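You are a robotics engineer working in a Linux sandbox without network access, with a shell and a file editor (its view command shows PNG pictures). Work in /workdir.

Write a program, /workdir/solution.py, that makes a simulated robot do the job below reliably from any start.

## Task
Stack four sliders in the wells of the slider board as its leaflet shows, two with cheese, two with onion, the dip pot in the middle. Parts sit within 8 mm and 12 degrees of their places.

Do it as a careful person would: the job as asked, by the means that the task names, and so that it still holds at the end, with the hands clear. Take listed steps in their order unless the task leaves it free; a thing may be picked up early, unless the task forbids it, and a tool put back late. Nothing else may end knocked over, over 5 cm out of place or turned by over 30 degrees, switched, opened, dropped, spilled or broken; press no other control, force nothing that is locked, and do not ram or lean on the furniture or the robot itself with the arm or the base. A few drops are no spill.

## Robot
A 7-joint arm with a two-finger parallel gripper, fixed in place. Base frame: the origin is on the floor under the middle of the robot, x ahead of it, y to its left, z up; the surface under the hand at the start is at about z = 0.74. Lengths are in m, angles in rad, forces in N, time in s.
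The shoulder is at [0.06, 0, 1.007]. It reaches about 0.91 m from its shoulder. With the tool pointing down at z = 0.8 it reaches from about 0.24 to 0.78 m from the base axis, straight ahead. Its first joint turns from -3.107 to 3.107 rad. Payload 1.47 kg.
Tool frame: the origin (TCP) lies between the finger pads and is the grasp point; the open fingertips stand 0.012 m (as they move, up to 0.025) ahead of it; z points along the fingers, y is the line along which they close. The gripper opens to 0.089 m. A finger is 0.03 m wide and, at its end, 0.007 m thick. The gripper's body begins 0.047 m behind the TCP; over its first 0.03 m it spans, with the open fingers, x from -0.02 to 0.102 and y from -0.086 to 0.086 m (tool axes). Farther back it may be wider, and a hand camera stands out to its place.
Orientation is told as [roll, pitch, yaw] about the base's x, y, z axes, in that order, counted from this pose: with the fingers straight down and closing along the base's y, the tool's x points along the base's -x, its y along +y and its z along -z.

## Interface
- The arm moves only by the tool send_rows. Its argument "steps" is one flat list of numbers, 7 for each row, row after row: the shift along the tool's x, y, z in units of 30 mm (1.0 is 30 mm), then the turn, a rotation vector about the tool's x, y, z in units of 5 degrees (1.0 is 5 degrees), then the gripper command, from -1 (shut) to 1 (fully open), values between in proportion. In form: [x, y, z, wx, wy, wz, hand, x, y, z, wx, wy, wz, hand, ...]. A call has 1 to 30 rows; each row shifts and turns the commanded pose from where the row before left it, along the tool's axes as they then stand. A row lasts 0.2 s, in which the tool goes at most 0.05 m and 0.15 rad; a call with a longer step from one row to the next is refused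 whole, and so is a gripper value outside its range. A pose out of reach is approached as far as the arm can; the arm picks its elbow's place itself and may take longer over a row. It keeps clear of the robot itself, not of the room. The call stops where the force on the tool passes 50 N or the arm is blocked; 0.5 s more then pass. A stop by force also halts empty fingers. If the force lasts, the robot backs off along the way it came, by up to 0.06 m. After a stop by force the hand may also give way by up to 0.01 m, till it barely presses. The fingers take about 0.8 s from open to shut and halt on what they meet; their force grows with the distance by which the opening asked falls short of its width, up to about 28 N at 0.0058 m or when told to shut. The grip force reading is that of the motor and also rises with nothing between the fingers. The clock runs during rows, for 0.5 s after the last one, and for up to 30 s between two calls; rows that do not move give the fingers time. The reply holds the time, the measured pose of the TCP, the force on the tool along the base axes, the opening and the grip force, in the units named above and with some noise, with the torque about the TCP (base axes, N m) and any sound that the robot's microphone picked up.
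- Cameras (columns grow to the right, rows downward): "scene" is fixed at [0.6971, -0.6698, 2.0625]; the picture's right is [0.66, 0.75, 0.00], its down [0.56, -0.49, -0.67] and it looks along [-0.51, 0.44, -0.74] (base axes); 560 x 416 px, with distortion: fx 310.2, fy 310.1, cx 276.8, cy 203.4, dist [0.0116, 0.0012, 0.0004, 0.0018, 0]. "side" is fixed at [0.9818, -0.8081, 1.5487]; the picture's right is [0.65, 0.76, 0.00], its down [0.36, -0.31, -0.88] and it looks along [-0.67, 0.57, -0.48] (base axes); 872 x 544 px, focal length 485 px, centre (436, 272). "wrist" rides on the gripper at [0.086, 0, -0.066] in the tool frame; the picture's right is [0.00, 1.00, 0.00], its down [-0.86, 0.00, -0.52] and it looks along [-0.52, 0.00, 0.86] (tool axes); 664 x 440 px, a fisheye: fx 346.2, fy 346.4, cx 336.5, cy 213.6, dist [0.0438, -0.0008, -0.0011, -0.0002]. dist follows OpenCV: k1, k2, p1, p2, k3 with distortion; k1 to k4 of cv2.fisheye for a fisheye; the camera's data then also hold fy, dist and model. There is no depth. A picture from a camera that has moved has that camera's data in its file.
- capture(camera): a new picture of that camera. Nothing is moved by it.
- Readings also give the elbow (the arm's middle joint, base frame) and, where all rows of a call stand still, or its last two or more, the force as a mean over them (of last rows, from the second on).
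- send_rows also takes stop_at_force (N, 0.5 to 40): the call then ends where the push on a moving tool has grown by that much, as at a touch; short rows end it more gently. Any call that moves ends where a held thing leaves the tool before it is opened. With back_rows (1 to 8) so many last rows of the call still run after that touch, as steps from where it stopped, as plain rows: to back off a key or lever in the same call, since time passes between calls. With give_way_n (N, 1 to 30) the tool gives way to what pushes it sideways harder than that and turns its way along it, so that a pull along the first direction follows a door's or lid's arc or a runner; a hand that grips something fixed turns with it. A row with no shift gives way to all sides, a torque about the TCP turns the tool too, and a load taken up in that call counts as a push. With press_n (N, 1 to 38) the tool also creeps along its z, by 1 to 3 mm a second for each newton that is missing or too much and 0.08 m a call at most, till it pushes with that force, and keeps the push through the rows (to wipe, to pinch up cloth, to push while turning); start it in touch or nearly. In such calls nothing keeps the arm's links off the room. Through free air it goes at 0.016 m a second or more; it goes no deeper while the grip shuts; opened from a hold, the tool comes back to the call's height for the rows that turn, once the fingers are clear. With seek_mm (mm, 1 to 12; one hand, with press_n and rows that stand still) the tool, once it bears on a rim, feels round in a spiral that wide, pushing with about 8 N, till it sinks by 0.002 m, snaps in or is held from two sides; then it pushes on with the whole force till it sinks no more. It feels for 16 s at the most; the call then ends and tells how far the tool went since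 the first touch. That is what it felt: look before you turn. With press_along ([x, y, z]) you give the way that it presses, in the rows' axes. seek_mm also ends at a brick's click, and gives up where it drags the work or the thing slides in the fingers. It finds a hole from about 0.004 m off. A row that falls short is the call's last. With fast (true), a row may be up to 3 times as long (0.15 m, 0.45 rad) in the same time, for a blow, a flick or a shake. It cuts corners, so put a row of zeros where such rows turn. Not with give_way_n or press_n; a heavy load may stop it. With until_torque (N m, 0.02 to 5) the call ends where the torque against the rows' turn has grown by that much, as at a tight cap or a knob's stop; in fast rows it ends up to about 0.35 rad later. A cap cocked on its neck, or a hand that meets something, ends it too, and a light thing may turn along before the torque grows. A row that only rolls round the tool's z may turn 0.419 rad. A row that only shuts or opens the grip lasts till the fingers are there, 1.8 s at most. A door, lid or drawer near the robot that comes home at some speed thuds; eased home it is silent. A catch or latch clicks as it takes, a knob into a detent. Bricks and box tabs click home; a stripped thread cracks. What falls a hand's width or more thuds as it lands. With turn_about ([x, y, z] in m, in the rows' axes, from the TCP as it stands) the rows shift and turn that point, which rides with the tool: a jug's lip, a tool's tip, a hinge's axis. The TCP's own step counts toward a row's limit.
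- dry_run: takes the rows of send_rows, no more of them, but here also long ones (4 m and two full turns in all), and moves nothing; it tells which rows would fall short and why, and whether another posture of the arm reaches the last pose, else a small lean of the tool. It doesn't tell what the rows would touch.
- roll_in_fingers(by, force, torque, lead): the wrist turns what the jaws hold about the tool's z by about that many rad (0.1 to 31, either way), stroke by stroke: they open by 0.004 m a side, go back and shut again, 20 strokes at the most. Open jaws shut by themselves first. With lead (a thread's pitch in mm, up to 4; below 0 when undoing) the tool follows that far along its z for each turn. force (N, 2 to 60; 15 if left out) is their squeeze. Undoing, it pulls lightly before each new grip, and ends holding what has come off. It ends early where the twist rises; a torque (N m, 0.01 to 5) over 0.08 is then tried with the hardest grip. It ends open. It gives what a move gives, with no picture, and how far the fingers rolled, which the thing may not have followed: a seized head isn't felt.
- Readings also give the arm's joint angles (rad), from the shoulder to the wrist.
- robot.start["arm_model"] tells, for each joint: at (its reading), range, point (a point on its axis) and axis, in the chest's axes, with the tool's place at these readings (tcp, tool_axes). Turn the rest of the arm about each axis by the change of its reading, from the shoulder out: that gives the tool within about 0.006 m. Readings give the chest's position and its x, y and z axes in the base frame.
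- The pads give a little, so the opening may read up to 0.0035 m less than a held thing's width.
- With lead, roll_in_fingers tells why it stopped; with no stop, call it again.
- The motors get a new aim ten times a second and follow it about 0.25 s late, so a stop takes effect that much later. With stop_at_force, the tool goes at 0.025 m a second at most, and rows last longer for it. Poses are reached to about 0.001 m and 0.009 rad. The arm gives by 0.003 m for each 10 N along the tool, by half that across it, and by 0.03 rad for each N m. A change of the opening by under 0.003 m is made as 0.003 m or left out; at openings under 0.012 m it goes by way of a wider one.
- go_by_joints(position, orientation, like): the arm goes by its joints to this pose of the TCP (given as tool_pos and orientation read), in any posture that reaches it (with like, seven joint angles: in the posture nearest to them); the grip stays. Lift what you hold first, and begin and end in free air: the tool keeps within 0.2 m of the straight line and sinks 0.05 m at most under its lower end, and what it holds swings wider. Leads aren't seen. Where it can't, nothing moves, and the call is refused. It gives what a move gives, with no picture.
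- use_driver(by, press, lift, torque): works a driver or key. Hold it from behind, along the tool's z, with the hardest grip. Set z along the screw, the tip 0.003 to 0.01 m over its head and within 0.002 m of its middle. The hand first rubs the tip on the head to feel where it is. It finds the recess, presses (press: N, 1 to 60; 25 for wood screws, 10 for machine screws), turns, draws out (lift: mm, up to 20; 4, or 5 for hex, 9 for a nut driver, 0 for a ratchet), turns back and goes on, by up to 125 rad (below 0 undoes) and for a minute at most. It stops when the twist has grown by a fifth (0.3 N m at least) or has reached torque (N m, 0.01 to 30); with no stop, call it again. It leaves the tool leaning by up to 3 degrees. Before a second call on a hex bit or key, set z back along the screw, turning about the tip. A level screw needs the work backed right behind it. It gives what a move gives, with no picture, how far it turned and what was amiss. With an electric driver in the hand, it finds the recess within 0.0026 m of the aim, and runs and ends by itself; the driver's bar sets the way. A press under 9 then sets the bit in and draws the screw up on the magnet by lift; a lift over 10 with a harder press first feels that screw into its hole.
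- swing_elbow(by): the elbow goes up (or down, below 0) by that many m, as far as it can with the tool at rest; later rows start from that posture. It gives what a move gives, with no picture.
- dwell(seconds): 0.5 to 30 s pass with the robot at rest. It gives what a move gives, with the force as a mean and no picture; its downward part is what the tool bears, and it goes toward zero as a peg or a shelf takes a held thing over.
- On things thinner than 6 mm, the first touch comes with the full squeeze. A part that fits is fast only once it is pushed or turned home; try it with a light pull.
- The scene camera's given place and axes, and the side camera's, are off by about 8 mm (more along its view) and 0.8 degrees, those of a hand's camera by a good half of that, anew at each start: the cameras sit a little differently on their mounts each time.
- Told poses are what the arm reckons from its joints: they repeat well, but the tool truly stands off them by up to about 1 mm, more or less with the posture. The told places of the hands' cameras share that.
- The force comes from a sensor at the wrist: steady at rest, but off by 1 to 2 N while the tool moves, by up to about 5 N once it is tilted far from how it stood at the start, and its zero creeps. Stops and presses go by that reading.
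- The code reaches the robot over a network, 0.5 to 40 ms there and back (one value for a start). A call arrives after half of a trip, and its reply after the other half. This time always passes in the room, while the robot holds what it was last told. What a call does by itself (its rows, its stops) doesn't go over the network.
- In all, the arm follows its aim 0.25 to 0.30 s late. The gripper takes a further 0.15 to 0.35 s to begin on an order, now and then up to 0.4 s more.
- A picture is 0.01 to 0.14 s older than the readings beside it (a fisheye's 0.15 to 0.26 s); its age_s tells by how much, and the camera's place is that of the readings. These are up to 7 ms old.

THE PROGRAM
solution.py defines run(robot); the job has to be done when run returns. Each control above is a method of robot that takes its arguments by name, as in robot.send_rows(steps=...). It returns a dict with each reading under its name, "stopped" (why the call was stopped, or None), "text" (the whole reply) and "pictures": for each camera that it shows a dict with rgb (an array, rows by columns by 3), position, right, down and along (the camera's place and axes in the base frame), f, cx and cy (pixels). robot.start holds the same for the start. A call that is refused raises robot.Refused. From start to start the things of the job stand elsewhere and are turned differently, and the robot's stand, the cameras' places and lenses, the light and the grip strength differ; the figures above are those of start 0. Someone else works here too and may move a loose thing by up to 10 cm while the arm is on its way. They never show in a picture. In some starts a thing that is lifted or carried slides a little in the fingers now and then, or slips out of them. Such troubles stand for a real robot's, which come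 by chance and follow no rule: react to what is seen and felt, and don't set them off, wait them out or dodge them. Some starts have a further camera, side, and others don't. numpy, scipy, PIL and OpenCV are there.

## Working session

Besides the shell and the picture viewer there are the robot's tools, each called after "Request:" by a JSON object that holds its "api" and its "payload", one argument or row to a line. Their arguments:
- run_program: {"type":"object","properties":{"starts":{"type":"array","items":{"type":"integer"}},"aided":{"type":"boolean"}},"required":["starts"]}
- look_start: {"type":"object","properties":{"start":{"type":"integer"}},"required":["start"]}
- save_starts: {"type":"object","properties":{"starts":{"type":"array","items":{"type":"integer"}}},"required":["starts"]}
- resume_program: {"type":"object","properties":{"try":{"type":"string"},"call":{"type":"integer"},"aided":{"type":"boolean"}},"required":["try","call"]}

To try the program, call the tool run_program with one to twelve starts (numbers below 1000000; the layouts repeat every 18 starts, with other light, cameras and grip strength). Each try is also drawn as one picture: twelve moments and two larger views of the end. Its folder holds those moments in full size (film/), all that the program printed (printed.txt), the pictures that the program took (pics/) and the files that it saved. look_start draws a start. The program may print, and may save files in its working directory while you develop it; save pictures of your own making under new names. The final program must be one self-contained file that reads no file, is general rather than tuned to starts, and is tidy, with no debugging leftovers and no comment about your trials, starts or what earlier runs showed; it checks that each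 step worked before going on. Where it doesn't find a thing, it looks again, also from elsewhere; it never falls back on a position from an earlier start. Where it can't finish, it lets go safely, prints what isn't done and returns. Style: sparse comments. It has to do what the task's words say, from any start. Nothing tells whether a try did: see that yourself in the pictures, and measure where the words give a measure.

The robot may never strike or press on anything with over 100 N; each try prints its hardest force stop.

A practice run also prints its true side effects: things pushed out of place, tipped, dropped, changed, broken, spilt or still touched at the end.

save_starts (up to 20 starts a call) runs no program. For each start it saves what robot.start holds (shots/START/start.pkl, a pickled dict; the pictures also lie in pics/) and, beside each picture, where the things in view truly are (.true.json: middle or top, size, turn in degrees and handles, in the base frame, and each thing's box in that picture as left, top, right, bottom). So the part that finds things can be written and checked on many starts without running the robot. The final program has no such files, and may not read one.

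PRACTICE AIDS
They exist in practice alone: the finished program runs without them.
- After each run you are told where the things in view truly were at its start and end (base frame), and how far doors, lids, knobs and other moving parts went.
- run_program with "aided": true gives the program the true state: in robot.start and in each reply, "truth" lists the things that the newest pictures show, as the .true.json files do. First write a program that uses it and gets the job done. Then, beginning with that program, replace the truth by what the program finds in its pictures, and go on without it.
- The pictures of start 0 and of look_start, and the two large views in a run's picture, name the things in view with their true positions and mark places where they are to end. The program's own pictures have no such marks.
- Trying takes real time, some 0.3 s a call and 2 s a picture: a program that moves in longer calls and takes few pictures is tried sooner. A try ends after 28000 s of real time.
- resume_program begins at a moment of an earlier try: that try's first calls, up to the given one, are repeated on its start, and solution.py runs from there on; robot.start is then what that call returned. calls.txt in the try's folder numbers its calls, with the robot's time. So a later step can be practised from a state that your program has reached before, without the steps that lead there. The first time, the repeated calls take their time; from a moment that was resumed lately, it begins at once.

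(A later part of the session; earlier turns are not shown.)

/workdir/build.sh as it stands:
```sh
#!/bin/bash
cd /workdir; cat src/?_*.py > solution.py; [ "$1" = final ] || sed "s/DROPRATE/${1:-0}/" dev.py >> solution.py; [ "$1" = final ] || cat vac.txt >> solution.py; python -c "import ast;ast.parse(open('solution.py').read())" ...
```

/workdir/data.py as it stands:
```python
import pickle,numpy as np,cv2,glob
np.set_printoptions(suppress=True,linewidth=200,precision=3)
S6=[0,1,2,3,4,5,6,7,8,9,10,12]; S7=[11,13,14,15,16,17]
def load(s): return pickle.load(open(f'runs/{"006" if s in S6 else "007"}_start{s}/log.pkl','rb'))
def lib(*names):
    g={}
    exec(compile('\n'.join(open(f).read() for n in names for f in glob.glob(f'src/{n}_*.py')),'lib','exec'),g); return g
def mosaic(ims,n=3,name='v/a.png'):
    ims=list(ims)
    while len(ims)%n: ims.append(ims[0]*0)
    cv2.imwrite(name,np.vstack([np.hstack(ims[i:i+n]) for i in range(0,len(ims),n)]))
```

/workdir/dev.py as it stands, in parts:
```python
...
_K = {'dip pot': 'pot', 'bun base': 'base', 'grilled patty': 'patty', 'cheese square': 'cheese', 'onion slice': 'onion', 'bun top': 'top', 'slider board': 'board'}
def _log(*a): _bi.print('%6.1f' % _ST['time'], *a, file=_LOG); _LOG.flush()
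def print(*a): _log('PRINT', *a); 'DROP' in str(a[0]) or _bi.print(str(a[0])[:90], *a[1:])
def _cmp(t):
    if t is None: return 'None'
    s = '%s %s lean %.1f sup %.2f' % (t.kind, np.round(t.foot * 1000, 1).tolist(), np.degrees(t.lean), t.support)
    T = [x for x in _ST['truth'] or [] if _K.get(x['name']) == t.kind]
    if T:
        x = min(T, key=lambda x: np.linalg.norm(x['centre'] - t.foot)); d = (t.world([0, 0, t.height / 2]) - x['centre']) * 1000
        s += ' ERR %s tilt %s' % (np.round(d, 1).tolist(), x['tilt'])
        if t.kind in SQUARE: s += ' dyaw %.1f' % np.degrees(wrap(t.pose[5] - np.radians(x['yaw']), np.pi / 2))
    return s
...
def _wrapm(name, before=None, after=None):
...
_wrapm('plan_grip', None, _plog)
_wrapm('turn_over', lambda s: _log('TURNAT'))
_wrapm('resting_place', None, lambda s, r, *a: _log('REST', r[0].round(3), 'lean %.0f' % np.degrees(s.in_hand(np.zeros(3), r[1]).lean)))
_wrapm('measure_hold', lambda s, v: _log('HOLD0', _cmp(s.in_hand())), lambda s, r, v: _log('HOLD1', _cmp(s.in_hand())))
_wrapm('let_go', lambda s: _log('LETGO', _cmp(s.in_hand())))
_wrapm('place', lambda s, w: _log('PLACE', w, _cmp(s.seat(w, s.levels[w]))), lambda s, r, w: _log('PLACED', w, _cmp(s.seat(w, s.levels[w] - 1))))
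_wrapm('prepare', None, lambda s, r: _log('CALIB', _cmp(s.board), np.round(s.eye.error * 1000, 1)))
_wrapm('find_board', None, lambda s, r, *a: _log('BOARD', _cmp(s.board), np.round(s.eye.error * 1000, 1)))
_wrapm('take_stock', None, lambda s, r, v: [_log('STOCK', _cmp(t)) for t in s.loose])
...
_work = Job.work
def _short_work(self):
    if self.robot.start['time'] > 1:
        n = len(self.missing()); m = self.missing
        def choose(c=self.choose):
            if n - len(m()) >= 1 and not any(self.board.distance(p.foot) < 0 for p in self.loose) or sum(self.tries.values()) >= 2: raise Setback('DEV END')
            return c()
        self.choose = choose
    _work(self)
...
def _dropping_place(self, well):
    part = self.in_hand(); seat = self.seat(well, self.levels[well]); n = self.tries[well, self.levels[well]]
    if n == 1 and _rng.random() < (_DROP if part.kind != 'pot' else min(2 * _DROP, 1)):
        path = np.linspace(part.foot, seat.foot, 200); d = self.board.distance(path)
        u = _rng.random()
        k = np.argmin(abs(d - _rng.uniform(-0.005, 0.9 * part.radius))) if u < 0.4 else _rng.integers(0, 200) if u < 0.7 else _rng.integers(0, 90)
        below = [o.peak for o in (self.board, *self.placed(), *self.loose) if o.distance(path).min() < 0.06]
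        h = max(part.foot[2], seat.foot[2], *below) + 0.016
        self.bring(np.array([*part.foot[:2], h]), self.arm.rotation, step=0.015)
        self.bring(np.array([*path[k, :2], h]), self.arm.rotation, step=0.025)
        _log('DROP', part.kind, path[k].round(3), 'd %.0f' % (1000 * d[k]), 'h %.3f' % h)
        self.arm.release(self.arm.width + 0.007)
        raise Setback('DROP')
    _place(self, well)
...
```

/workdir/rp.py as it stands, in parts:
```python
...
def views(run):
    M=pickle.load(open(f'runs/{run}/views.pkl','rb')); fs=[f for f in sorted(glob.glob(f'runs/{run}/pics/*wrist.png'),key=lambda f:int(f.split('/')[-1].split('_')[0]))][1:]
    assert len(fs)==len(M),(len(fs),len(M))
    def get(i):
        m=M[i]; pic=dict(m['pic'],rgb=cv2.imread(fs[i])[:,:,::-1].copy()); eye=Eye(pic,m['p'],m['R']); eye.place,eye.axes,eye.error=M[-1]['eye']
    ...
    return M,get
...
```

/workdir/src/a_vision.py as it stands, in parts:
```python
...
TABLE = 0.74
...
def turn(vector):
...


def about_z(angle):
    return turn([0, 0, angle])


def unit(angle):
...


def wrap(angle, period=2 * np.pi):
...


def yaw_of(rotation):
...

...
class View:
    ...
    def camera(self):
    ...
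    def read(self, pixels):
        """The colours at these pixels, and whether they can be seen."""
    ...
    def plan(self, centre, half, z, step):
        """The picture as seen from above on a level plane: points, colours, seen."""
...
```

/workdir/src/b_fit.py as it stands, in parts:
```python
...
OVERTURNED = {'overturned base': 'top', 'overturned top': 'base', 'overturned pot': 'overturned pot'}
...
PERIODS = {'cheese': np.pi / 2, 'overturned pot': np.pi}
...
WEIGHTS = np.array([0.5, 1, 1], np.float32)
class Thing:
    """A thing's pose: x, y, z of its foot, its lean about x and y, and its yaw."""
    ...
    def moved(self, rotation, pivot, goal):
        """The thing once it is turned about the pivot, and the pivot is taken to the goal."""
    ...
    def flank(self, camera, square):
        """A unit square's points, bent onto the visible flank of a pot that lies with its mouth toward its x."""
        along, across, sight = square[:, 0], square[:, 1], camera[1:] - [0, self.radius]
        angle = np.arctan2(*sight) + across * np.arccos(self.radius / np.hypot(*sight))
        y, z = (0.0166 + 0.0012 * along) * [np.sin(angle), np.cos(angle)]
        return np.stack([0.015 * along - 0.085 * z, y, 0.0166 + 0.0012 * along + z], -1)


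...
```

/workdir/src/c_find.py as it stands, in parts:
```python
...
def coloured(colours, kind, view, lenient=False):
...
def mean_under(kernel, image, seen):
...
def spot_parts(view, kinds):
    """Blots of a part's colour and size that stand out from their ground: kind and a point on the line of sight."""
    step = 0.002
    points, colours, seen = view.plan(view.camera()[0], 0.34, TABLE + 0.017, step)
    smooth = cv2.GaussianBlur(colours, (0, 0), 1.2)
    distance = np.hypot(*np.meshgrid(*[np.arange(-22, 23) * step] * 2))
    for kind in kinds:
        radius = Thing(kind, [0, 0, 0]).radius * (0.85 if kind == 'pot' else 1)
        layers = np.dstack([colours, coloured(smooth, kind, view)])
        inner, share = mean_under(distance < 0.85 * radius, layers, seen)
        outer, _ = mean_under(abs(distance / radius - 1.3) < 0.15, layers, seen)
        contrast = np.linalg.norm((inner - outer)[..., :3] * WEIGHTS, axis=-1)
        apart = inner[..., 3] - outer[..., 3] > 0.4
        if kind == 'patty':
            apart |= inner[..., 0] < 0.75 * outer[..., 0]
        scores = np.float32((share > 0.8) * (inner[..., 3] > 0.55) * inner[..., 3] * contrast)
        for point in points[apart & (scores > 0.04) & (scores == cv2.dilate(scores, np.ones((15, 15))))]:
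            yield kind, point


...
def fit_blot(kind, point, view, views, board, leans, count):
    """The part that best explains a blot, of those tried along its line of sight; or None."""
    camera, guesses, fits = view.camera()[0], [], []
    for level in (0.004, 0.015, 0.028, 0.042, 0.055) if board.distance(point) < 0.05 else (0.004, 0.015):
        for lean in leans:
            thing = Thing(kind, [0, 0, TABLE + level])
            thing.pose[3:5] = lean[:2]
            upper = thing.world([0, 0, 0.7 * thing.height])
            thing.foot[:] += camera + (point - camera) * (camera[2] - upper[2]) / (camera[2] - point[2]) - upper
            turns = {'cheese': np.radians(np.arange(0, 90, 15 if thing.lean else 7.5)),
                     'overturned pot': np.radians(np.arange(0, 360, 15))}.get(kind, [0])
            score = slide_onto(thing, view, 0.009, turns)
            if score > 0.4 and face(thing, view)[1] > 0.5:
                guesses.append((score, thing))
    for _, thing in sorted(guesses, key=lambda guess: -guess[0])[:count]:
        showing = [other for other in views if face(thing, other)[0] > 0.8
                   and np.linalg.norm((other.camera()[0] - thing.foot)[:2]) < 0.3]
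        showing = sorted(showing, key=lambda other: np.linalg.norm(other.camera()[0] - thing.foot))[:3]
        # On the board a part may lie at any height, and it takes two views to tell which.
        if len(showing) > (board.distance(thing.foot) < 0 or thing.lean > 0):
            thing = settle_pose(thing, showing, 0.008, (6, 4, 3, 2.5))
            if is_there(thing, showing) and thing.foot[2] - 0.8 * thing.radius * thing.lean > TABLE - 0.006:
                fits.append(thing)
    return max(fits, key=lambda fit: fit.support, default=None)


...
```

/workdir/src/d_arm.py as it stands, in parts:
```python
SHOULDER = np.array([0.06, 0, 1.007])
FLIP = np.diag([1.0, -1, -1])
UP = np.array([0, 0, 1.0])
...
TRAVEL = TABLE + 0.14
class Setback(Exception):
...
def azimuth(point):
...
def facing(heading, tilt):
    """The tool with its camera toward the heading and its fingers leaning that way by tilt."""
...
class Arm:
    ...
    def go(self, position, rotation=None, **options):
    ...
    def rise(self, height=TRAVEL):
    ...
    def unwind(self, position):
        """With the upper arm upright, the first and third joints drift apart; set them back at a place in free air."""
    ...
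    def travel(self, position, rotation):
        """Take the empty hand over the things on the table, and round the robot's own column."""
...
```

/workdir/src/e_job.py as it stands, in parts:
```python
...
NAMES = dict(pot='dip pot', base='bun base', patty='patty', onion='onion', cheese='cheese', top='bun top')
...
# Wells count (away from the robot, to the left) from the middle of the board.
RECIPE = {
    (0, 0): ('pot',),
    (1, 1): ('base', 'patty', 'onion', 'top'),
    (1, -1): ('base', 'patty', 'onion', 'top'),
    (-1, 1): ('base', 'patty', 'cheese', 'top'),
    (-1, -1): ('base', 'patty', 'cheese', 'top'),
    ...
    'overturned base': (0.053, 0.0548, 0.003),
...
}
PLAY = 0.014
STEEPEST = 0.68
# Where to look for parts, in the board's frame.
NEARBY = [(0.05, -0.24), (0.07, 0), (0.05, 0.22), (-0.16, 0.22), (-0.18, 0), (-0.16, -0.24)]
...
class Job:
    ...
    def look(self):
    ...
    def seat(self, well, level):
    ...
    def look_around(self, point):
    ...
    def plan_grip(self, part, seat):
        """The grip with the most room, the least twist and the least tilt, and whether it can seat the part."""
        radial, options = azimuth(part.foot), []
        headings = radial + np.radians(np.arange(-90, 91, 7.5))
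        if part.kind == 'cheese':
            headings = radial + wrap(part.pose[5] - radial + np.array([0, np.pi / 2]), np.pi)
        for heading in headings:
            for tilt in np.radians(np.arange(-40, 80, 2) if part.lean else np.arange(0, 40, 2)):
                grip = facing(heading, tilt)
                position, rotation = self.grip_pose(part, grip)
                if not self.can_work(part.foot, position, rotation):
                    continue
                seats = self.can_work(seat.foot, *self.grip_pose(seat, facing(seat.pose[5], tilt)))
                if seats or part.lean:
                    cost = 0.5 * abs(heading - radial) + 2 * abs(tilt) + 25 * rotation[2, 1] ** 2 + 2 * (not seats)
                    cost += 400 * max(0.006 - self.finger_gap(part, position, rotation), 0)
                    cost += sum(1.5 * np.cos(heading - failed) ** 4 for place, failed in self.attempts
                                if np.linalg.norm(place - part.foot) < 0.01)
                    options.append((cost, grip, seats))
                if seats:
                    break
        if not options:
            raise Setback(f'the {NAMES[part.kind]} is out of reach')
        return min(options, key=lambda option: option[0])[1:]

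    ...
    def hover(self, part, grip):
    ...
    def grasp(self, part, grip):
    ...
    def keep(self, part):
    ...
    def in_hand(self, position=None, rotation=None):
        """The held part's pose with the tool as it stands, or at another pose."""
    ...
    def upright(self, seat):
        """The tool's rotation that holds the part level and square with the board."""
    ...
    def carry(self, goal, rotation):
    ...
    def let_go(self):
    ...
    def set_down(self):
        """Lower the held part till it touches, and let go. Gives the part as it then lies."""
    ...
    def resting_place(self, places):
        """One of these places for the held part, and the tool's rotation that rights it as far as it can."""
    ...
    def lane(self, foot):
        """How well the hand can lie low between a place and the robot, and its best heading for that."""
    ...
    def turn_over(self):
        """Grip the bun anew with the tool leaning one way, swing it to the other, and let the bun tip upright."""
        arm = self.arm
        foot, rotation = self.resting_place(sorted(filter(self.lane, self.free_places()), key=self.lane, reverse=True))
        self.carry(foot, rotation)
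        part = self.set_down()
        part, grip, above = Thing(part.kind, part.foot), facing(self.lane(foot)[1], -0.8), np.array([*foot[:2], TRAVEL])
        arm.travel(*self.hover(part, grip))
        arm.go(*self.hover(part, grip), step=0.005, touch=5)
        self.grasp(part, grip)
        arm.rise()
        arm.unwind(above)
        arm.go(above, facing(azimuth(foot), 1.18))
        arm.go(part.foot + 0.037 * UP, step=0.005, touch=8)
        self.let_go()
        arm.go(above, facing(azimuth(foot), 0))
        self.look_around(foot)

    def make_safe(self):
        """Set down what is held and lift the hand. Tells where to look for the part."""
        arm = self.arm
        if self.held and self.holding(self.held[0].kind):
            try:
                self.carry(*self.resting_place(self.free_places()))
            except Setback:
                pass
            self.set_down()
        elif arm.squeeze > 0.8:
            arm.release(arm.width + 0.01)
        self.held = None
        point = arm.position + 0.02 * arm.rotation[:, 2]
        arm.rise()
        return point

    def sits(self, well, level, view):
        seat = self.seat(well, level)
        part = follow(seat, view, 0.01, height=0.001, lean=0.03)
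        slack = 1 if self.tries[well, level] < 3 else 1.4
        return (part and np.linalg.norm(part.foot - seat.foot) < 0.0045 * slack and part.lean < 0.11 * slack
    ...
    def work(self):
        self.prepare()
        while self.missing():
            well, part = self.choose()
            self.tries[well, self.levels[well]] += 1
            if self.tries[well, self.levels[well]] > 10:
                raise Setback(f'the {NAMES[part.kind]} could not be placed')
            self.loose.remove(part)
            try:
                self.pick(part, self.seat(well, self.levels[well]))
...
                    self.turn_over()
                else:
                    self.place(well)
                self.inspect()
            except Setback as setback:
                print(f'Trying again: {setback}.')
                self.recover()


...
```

View /workdir/v/a.png

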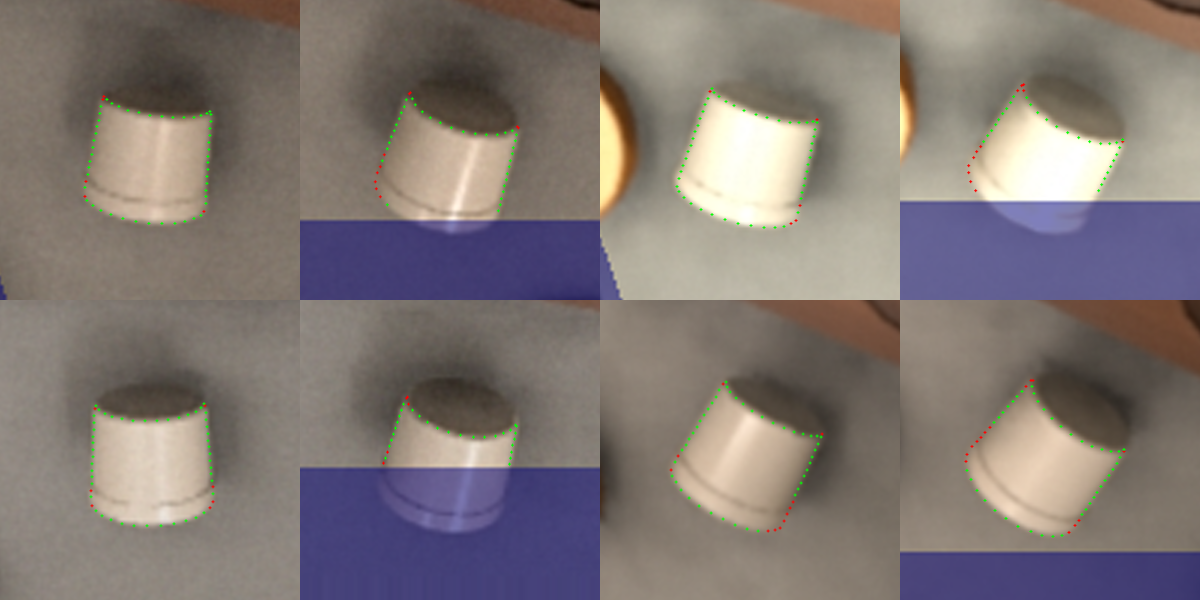

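```bash
cd /workdir && cat > x9.py <<'E'
from rp import *
def blots(view,kind='overturned pot'):
    step = 0.002
    points, colours, seen = view.plan(view.camera()[0], 0.34, TABLE + 0.017, step)
    smooth = cv2.GaussianBlur(colours, (0, 0), 1.2)
    distance = np.hypot(*np.meshgrid(*[np.arange(-22, 23) * step] * 2))
    radius = .017
    layers = np.dstack([colours, coloured(smooth, kind, view)])
    inner, share = mean_under(distance < 0.85 * radius, layers, seen)
    outer, _ = mean_under(abs(distance / radius - 1.3) < 0.15, layers, seen)
    contrast = np.linalg.norm((inner - outer)[..., :3] * WEIGHTS, axis=-1)
    apart = inner[..., 3] - outer[..., 3]
    scores = np.float32((share > 0.8) * (inner[..., 3] > 0.55) * inner[..., 3] * contrast)
    m=(apart>.4) & (scores > 0.04) & (scores == cv2.dilate(scores, np.ones((15, 15))))
    return zip(points[m],apart[m],scores[m],inner[m],outer[m])
tr=[];fa=[]
for r in ('049_start7','049_start12','049_start13','037_start6'):
    M,get=views(r)
    for i in range(13,24):
        v=get(i); T=[x for x in v.m['truth'] if x['name']=='dip pot']
        for p,a,s,inn,out in blots(v):
            (tr if T and np.hypot(*(p-T[0]['centre'])[:2])<.02 else fa).append((a,s,inn[3],out[3],inn[0]/out[0]))
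tr=np.array(tr);fa=np.array(fa); print(tr[np.argsort(tr[:,0])]); print(len(fa)); print(fa[np.argsort(-fa[:,0])][:40])
for t in (.5,.6,.65,.7): print(t,(tr[:,0]>t).mean(),(fa[:,0]>t).sum(), ((fa[:,0]>t)&(fa[:,4]>1.25)).sum())
E
python x9.py
```

```text
[[0.446 0.067 0.551 0.105 1.249]
 [0.53  0.085 0.555 0.025 1.314]
 [0.775 0.239 0.775 0.    1.858]
 [0.818 0.189 0.834 0.016 1.543]
 [0.846 0.3   1.    0.154 1.632]
 [0.852 0.208 0.852 0.    1.598]
 [0.862 0.33  1.    0.138 1.756]
 [0.883 0.327 1.    0.117 1.707]
 [0.892 0.259 1.    0.108 1.564]
 [0.901 0.252 0.917 0.016 1.651]
 [0.906 0.344 1.    0.094 1.769]
 [0.92  0.297 1.    0.08  1.677]
 [0.938 0.319 1.    0.062 1.721]
 [0.952 0.314 1.    0.048 1.727]
 [0.957 0.295 0.981 0.024 1.747]
 [0.957 0.281 1.    0.043 1.629]
 [0.959 0.266 0.959 0.    1.627]
 [0.959 0.284 0.964 0.005 1.703]
 [0.962 0.323 0.988 0.027 1.831]
 [0.97  0.306 1.    0.03  1.734]
 [0.972 0.307 0.988 0.016 1.758]
 [0.973 0.28  0.973 0.    1.714]
 [0.979 0.314 1.    0.021 1.713]
 [0.988 0.306 0.988 0.    1.706]
 [0.989 0.365 1.    0.011 1.836]
 [0.994 0.355 0.994 0.    1.966]]
614
[[0.846 0.105 0.846 0.    1.163]
 [0.831 0.209 0.911 0.08  1.451]
 [0.823 0.101 0.951 0.128 1.027]
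 [0.819 0.264 0.947 0.128 1.463]
 [0.808 0.242 0.994 0.186 1.431]
 [0.753 0.122 0.765 0.012 1.324]
 [0.749 0.19  0.882 0.133 1.327]
 [0.745 0.268 0.856 0.111 1.581]
 [0.743 0.164 0.822 0.079 1.481]
 [0.738 0.199 0.935 0.197 1.538]
 [0.735 0.205 0.852 0.117 1.218]
 [0.734 0.124 1.    0.266 1.161]
 [0.73  0.214 0.959 0.229 1.564]
 [0.727 0.124 0.828 0.101 1.339]
 [0.726 0.138 0.97  0.245 1.24 ]
 [0.726 0.209 0.917 0.191 1.289]
 [0.72  0.175 0.858 0.138 1.271]
 [0.716 0.15  0.976 0.261 1.232]
 [0.714 0.171 0.852 0.138 1.492]
 [0.713 0.103 0.899 0.186 1.14 ]
 [0.713 0.227 0.947 0.234 1.576]
 [0.711 0.152 0.882 0.17  1.242]
 [0.71  0.215 0.952 0.242 1.569]
 [0.706 0.151 0.828 0.122 1.296]
 [0.704 0.146 0.846 0.142 1.368]
 [0.702 0.096 0.929 0.227 1.208]
 [0.7   0.214 0.929 0.229 1.409]
 [0.699 0.204 0.97  0.271 1.481]
 [0.698 0.187 0.925 0.227 1.285]
 [0.697 0.217 0.846 0.149 1.586]
 [0.696 0.251 0.988 0.293 1.565]
 [0.696 0.254 0.988 0.293 1.566]
 [0.695 0.257 0.882 0.186 1.59 ]
 [0.695 0.26  0.822 0.128 1.723]
 [0.693 0.241 0.964 0.271 1.202]
 [0.691 0.165 1.    0.309 1.241]
 [0.691 0.181 0.947 0.255 1.427]
 [0.69  0.179 0.929 0.239 1.443]
 [0.688 0.192 0.97  0.282 1.414]
 [0.688 0.176 0.949 0.261 1.32 ]]
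0.5 0.9615384615384616 311 222
0.6 0.9230769230769231 138 96
0.65 0.9230769230769231 79 61
0.7 0.9230769230769231 27 18
```

```bash
cd /workdir && python - <<'E'
def sub(f,a,b,n=1):
    s=open(f).read(); assert s.count(a)>=1,(f,a); open(f,'w').write(s.replace(a,b) if n==0 else s.replace(a,b,n))
f='src/b_fit.py'
sub(f,"np.arccos(self.radius / np.hypot(*sight))","np.arccos(min(self.radius / np.hypot(*sight), 1))")
f='src/c_find.py'
sub(f,"apart = inner[..., 3] - outer[..., 3] > 0.4","apart = inner[..., 3] - outer[..., 3] > (0.75 if kind == 'overturned pot' else 0.4)")
sub(f,"""            turns = {'cheese': np.radians(np.arange(0, 90, 15 if thing.lean else 7.5)),
                     'overturned pot': np.radians(np.arange(0, 360, 15))}.get(kind, [0])
""","""            turns = {'cheese': np.radians(np.arange(0, 90, 7.5)), 'overturned pot': np.radians(np.arange(0, 360, 15))}
            turns = turns.get(kind, [0])[::2 if thing.lean else 1]
""")
f='src/e_job.py'
sub(f,"""NAMES.update(dict.fromkeys(OVERTURNED, 'overturned bun'))
""","""NAMES.update({kind: f'overturned {NAMES[kind.split()[1]]}' for kind in OVERTURNED})
""")
sub(f,"""    'overturned top': (0.053, 0.0548, 0.007),
""","""    'overturned top': (0.053, 0.0548, 0.007),
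    'overturned pot': (0.0322, 0.035, 0.009),
""")
sub(f,"""        if part.kind == 'cheese':
            headings = radial + wrap(part.pose[5] - radial + np.array([0, np.pi / 2]), np.pi)
""","""        if part.kind in PERIODS:
            headings = radial + wrap(part.pose[5] - radial + np.arange(0, 3, PERIODS[part.kind]), np.pi)
""")
sub(f,"""            if part.kind == 'cheese':
                grip = about_z(wrap(part.pose[5] - yaw_of(grip @ FLIP), np.pi / 2)) @ grip
""","""            if part.kind in PERIODS:
                grip = about_z(wrap(part.pose[5] - yaw_of(grip @ FLIP), PERIODS[part.kind])) @ grip
""")
sub(f,"""        part = self.set_down()
        part, grip, above = Thing(part.kind, part.foot), facing(self.lane(foot)[1], -0.8), np.array([*foot[:2], TRAVEL])
        arm.travel(*self.hover(part, grip))
        arm.go(*self.hover(part, grip), step=0.005, touch=5)
        self.grasp(part, grip)
        arm.rise()
        arm.unwind(above)
        arm.go(above, facing(azimuth(foot), 1.18))
        arm.go(part.foot + 0.037 * UP, step=0.005, touch=8)
        self.let_go()
        arm.go(above, facing(azimuth(foot), 0))
        self.look_around(foot)
""","""        part = self.set_down()
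        part, grip = Thing(part.kind, part.foot), facing(self.lane(foot)[1], -0.8)
        arm.travel(*self.hover(part, grip))
        arm.go(*self.hover(part, grip), step=0.005, touch=5)
        self.grasp(part, grip)
        self.tip_up(part.foot + 0.037 * UP, facing(azimuth(foot), FLATTEST))

    def stand_up(self):
        \"\"\"Tip the pot upright in an empty well if its mouth faces the camera; else lay it there the other way round.\"\"\"
        arm, middle, heading = self.arm, self.in_hand().middle, yaw_of(self.arm.rotation @ FLIP)
        pot = Thing('pot', middle - 0.015 * UP).moved(turn(1.48 * unit(heading + np.pi / 2)), middle, middle)
        places = [self.seat(well, 0).foot for well in RECIPE if any(well) and not self.levels[well]]
        foot, rotation = self.resting_place(sorted(places, key=lambda foot: abs(np.linalg.norm(foot - SHOULDER) - 0.6)))
        if face(pot, self.look(), lenient=True)[1] > 0.3:
            self.keep(pot)
            rotation = facing(azimuth(foot), FLATTEST)
            pot = self.in_hand(np.zeros(3), rotation)
            self.tip_up(foot - pot.foot + (pot.radius * np.sin(pot.lean) + 0.001) * UP, rotation)
        else:
            self.carry(foot, about_z(2.2) @ rotation)
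            self.look_around(self.set_down().foot)

    def tip_up(self, position, rotation):
        \"\"\"Let go with the tool lying low, so that the part tips upright.\"\"\"
        arm, above = self.arm, np.array([*position[:2], TRAVEL])
        arm.rise()
        arm.unwind(above)
        arm.go(above, rotation)
        arm.go(position, step=0.005, touch=8)
        self.let_go()
        arm.go(above, facing(azimuth(position), 0))
        self.look_around(position)
""")
sub(f,"STEEPEST = 0.68\n","STEEPEST, FLATTEST = 0.68, 1.18\n")
sub(f,"""                if part.kind in OVERTURNED:
                    self.turn_over()
""","""                if part.kind == 'overturned pot':
                    self.stand_up()
                elif part.kind in OVERTURNED:
                    self.turn_over()
""")
f='dev.py'
sub(f,"    T = [x for x in _ST['truth'] or [] if _K.get(x['name']) == t.kind]","    T = [x for x in _ST['truth'] or [] if _K.get(x['name']) == t.kind.split()[-1]]")
sub(f,"_wrapm('turn_over', lambda s: _log('TURNAT'))","""_wrapm('turn_over', lambda s: _log('TURNAT'))
_wrapm('stand_up', lambda s: _log('STANDUP', _cmp(s.in_hand())))
_face = face
def face(t, v, lenient=False):
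    r = _face(t, v, lenient)
    if t.lean > 1.3 and t.kind == 'pot': _log('MOUTH', r)
    return r""")
sub(f,"""        below = [o.peak""","""        if part.kind == 'pot' and _DROP > 0.6: k = np.argmin(abs(d - _rng.uniform(0.007, 0.014)))
        below = [o.peak""")
sub(f,"if n == 1 and _rng.random() < (_DROP if part.kind","if n == 1 and _rng.random() < (_DROP * (_DROP < 0.6) if part.kind")
sub(f,"""    _work(self)
""","""    if _DROP > 0.8:
        def choose(c=self.choose):
            if self.levels[0, 0]: raise Setback('DEV END')
            return c()
        self.choose = choose
    _work(self)
""")
E
python x8.py; ./build.sh 0.9; awk 'length>120' src/*.py
```

```text
049_start7 (13, 14) 0.6s blots [1, 1]
    [-0.6 -0.3  1.1] sup 0.85 lean 0 yaw-az 162
049_start7 (15, 16, 17, 18, 19, 20, 21) 1.0s blots [1, 0, 2, 0, 0, 2, 1]
    [-0.7 -0.1  0.9] sup 0.84 lean 0 yaw-az 163
049_start12 (13, 14) 0.5s blots [1, 1]
    [-0.1 -0.7  0.2] sup 0.90 lean 0 yaw-az 152
049_start12 (15, 16, 17, 18, 19, 20, 21) 1.8s blots [3, 1, 0, 0, 0, 1, 1]
    [-0.3 -0.9 -0.3] sup 0.84 lean 0 yaw-az 151
049_start13 (13, 14) 0.5s blots [2, 1]
    [ 0.4 -0.6  0.1] sup 0.81 lean 0 yaw-az 169
049_start13 (15, 16, 17, 18, 19, 20, 21) 0.7s blots [0, 0, 0, 0, 0, 1, 1]
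    [ 0.  -1.  -0.6] sup 0.85 lean 0 yaw-az 169
037_start6 (13, 14) 0.6s blots [1, 1]
    [ 0.1  0.  -0.7] sup 0.86 lean 0 yaw-az 141
037_start6 (15, 16, 17, 18, 19, 20, 21) 0.9s blots [1, 0, 1, 0, 0, 1, 1]
    [-0.1  0.2  0. ] sup 0.82 lean 0 yaw-az 140
1333 solution.py
```

Request:
{"api": "run_program", "payload": {
  "starts": [7,12,13,6],
  "aided": true
}}

```text
start 7: the program ran to its end; ended at 277 s after 207 calls; force stops 0; side effects: none; picture: runs/050_start7/film.png
truly, at the start (base frame, m): slider board middle [0.373, 0.5, 0.748], turned -52.0 degrees; dip pot middle [0.289, 0.373, 0.755], turned 162.0 degrees; bun base middle [0.136, 0.493, 0.752], turned 135.0 degrees; grilled patty middle [0.181, 0.401, 0.747], turned -174.0 degrees; cheese square middle [0.43, 0.167, 0.751], turned -44.0 degrees; bun top middle [0.076, 0.552, 0.756], turned 135.0 degrees; bun base middle [0.194, 0.552, 0.752], turned -155.0 degrees; grilled patty middle [0.269, 0.28, 0.747], turned -144.0 degrees; cheese square middle [0.487, 0.227, 0.751], turned -38.0 degrees; bun top middle [0.135, 0.611, 0.756], turned -175.0 degrees; bun base middle [0.253, 0.611, 0.752], turned -85.0 degrees; grilled patty middle [0.353, 0.224, 0.751], turned -167.0 degrees; onion slice middle [0.544, 0.287, 0.752], turned -32.0 degrees; bun top middle [0.193, 0.67, 0.756], turned -125.0 degrees; bun base middle [0.311, 0.67, 0.752], turned -15.0 degrees; grilled patty middle [0.482, 0.358, 0.751], turned 168.0 degrees
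truly, at the end (base frame, m): slider board middle [0.373, 0.5, 0.748], turned -52.0 degrees; dip pot middle [0.288, 0.378, 0.757], turned 139.0 degrees; bun base middle [0.136, 0.493, 0.752], turned 135.0 degrees; grilled patty middle [0.181, 0.401, 0.747], turned -174.0 degrees; cheese square middle [0.43, 0.167, 0.751], turned -44.0 degrees; bun top middle [0.076, 0.552, 0.756], turned 135.0 degrees; bun base middle [0.194, 0.552, 0.752], turned -155.0 degrees; grilled patty middle [0.269, 0.28, 0.747], turned -144.0 degrees; cheese square middle [0.487, 0.227, 0.751], turned -38.0 degrees; bun top middle [0.135, 0.611, 0.756], turned -175.0 degrees; bun base middle [0.253, 0.611, 0.752], turned -85.0 degrees; grilled patty middle [0.353, 0.224, 0.751], turned -167.0 degrees; onion slice middle [0.544, 0.287, 0.752], turned -32.0 degrees; bun top middle [0.193, 0.67, 0.756], turned -125.0 degrees; bun base middle [0.311, 0.67, 0.752], turned -15.0 degrees; grilled patty middle [0.482, 0.358, 0.751], turned 168.0 degrees
Trying again: the overturned dip pot is no longer where it was seen.
Trying again: the overturned dip pot is no longer where it was seen.
Trying again: the overturned dip pot is no longer where it was seen.
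Trying again: the overturned dip pot is no longer where it was seen.
Trying again: the overturned dip pot is no longer where it was seen.
Trying again: the overturned dip pot is no longer where it was seen.
Trying again: the overturned dip pot is no longer where it was seen.
Trying again: the overturned dip pot is no longer where it was seen.
Trying again: the overturned dip pot is no longer where it was seen.
Stopping: the overturned dip pot could not be placed.
Not done: 1 x dip pot, 4 x bun base, 4 x patty, 2 x onion, 2 x cheese, 4 x bun top

start 12: the program ran to its end; ended at 102 s after 75 calls; force stops 0; side effects: none; picture: runs/050_start12/film.png
truly, at the start (base frame, m): slider board middle [0.308, 0.556, 0.748], turned -47.0 degrees; dip pot middle [0.252, 0.411, 0.755], turned 154.0 degrees; bun base middle [0.181, 0.47, 0.748], turned 168.0 degrees; grilled patty middle [0.323, 0.346, 0.751], turned 136.0 degrees; cheese square middle [0.384, 0.288, 0.751], turned -44.0 degrees; bun top middle [0.077, 0.589, 0.756], turned 42.0 degrees; bun base middle [0.152, 0.644, 0.752], turned -158.0 degrees; grilled patty middle [0.38, 0.406, 0.751], turned 171.0 degrees; cheese square middle [0.441, 0.348, 0.751], turned -38.0 degrees; bun top middle [0.072, 0.681, 0.756], turned 34.0 degrees; bun base middle [0.213, 0.7, 0.752], turned -88.0 degrees; grilled patty middle [0.438, 0.466, 0.751], turned -154.0 degrees; onion slice middle [0.498, 0.408, 0.752], turned -32.0 degrees; bun top middle [0.157, 0.762, 0.756], turned -128.0 degrees; bun base middle [0.275, 0.756, 0.752], turned -18.0 degrees; grilled patty middle [0.618, 0.402, 0.747], turned 124.0 degrees
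truly, at the end (base frame, m): slider board middle [0.308, 0.556, 0.748], turned -47.0 degrees; dip pot middle [0.308, 0.557, 0.767], turned 114.0 degrees; bun base middle [0.181, 0.47, 0.748], turned 168.0 degrees; grilled patty middle [0.323, 0.346, 0.751], turned 136.0 degrees; cheese square middle [0.384, 0.288, 0.751], turned -44.0 degrees; bun top middle [0.077, 0.589, 0.756], turned 42.0 degrees; bun base middle [0.152, 0.644, 0.752], turned -158.0 degrees; grilled patty middle [0.38, 0.406, 0.751], turned 171.0 degrees; cheese square middle [0.441, 0.348, 0.751], turned -38.0 degrees; bun top middle [0.072, 0.681, 0.756], turned 34.0 degrees; bun base middle [0.213, 0.7, 0.752], turned -88.0 degrees; grilled patty middle [0.438, 0.466, 0.751], turned -154.0 degrees; onion slice middle [0.498, 0.408, 0.752], turned -32.0 degrees; bun top middle [0.157, 0.762, 0.756], turned -128.0 degrees; bun base middle [0.275, 0.756, 0.752], turned -18.0 degrees; grilled patty middle [0.618, 0.402, 0.747], turned 124.0 degrees
Trying again: the dip pot is no longer where it was seen.
Stopping: DEV END.
Not done: 4 x bun base, 4 x patty, 2 x onion, 2 x cheese, 4 x bun top

start 13: the program ran to its end; ended at 212 s after 149 calls; force stops 0; side effects: none; picture: runs/050_start13/film.png
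truly, at the start (base frame, m): slider board middle [0.354, 0.45, 0.748], turned -48.0 degrees; dip pot middle [0.272, 0.295, 0.755], turned 145.0 degrees; bun base middle [0.102, 0.437, 0.752], turned 137.0 degrees; grilled patty middle [0.31, 0.18, 0.751], turned 135.0 degrees; cheese square middle [0.37, 0.121, 0.751], turned -45.0 degrees; bun top middle [0.088, 0.544, 0.756], turned 28.0 degrees; bun base middle [0.159, 0.497, 0.752], turned -153.0 degrees; grilled patty middle [0.369, 0.239, 0.751], turned 170.0 degrees; cheese square middle [0.428, 0.18, 0.751], turned -39.0 degrees; bun top middle [0.168, 0.343, 0.752], turned 133.0 degrees; bun base middle [0.216, 0.557, 0.752], turned -83.0 degrees; grilled patty middle [0.427, 0.298, 0.751], turned -155.0 degrees; onion slice middle [0.487, 0.239, 0.752], turned -33.0 degrees; bun top middle [0.155, 0.615, 0.756], turned -123.0 degrees; bun base middle [0.273, 0.618, 0.752], turned -13.0 degrees; grilled patty middle [0.486, 0.357, 0.751], turned -120.0 degrees
truly, at the end (base frame, m): slider board middle [0.354, 0.451, 0.748], turned -48.0 degrees; dip pot middle [0.354, 0.451, 0.767], turned -70.0 degrees; bun base middle [0.102, 0.437, 0.752], turned 137.0 degrees; grilled patty middle [0.31, 0.18, 0.751], turned 135.0 degrees; cheese square middle [0.37, 0.121, 0.751], turned -45.0 degrees; bun top middle [0.088, 0.544, 0.756], turned 28.0 degrees; bun base middle [0.159, 0.497, 0.752], turned -153.0 degrees; grilled patty middle [0.369, 0.239, 0.751], turned 170.0 degrees; cheese square middle [0.428, 0.18, 0.751], turned -39.0 degrees; bun top middle [0.168, 0.343, 0.752], turned 133.0 degrees; bun base middle [0.216, 0.557, 0.752], turned -83.0 degrees; grilled patty middle [0.427, 0.298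, 0.751], turned -155.0 degrees; onion slice middle [0.487, 0.239, 0.752], turned -33.0 degrees; bun top middle [0.155, 0.615, 0.756], turned -123.0 degrees; bun base middle [0.273, 0.618, 0.752], turned -13.0 degrees; grilled patty middle [0.486, 0.357, 0.751], turned -120.0 degrees
Stopping: DEV END.
Not done: 4 x bun base, 4 x patty, 2 x onion, 2 x cheese, 4 x bun top

start 6: the program ran to its end; ended at 278 s after 211 calls; force stops 0; side effects: none; picture: runs/050_start6/film.png
truly, at the start (base frame, m): slider board middle [0.344, 0.529, 0.748], turned -56.0 degrees; dip pot middle [0.215, 0.383, 0.755], turned -48.0 degrees; bun base middle [0.174, 0.469, 0.748], turned -16.0 degrees; grilled patty middle [0.284, 0.346, 0.747], turned 12.0 degrees; cheese square middle [0.449, 0.251, 0.751], turned -43.0 degrees; bun top middle [0.043, 0.582, 0.756], turned 135.0 degrees; bun base middle [0.161, 0.58, 0.752], turned -155.0 degrees; grilled patty middle [0.445, 0.369, 0.751], turned 172.0 degrees; cheese square middle [0.506, 0.311, 0.751], turned -37.0 degrees; bun top middle [0.103, 0.64, 0.756], turned -175.0 degrees; bun base middle [0.416, 0.669, 0.748], turned 132.0 degrees; grilled patty middle [0.502, 0.429, 0.751], turned -153.0 degrees; onion slice middle [0.563, 0.372, 0.752], turned -31.0 degrees; bun top middle [0.162, 0.698, 0.756], turned -125.0 degrees; bun base middle [0.28, 0.696, 0.752], turned -15.0 degrees; grilled patty middle [0.558, 0.49, 0.751], turned -118.0 degrees
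truly, at the end (base frame, m): slider board middle [0.344, 0.529, 0.748], turned -56.0 degrees; dip pot middle [0.239, 0.423, 0.757], turned -54.0 degrees; bun base middle [0.174, 0.469, 0.748], turned -16.0 degrees; grilled patty middle [0.284, 0.346, 0.747], turned 12.0 degrees; cheese square middle [0.449, 0.251, 0.751], turned -43.0 degrees; bun top middle [0.043, 0.582, 0.756], turned 135.0 degrees; bun base middle [0.161, 0.58, 0.752], turned -155.0 degrees; grilled patty middle [0.445, 0.369, 0.751], turned 172.0 degrees; cheese square middle [0.506, 0.311, 0.751], turned -37.0 degrees; bun top middle [0.103, 0.64, 0.756], turned -175.0 degrees; bun base middle [0.416, 0.669, 0.748], turned 132.0 degrees; grilled patty middle [0.502, 0.429, 0.751], turned -153.0 degrees; onion slice middle [0.563, 0.372, 0.752], turned -31.0 degrees; bun top middle [0.162, 0.698, 0.756], turned -125.0 degrees; bun base middle [0.28, 0.696, 0.752], turned -15.0 degrees; grilled patty middle [0.558, 0.49, 0.751], turned -118.0 degrees
Trying again: the overturned dip pot is no longer where it was seen.
Trying again: the overturned dip pot is no longer where it was seen.
Trying again: the overturned dip pot is no longer where it was seen.
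Trying again: the overturned dip pot is no longer where it was seen.
Trying again: the overturned dip pot is no longer where it was seen.
Trying again: the overturned dip pot is no longer where it was seen.
Trying again: the overturned dip pot is no longer where it was seen.
Trying again: the overturned dip pot is no longer where it was seen.
Trying again: the overturned dip pot is no longer where it was seen.
Stopping: the overturned dip pot could not be placed.
Not done: 1 x dip pot, 4 x bun base, 4 x patty, 2 x onion, 2 x cheese, 4 x bun top
```

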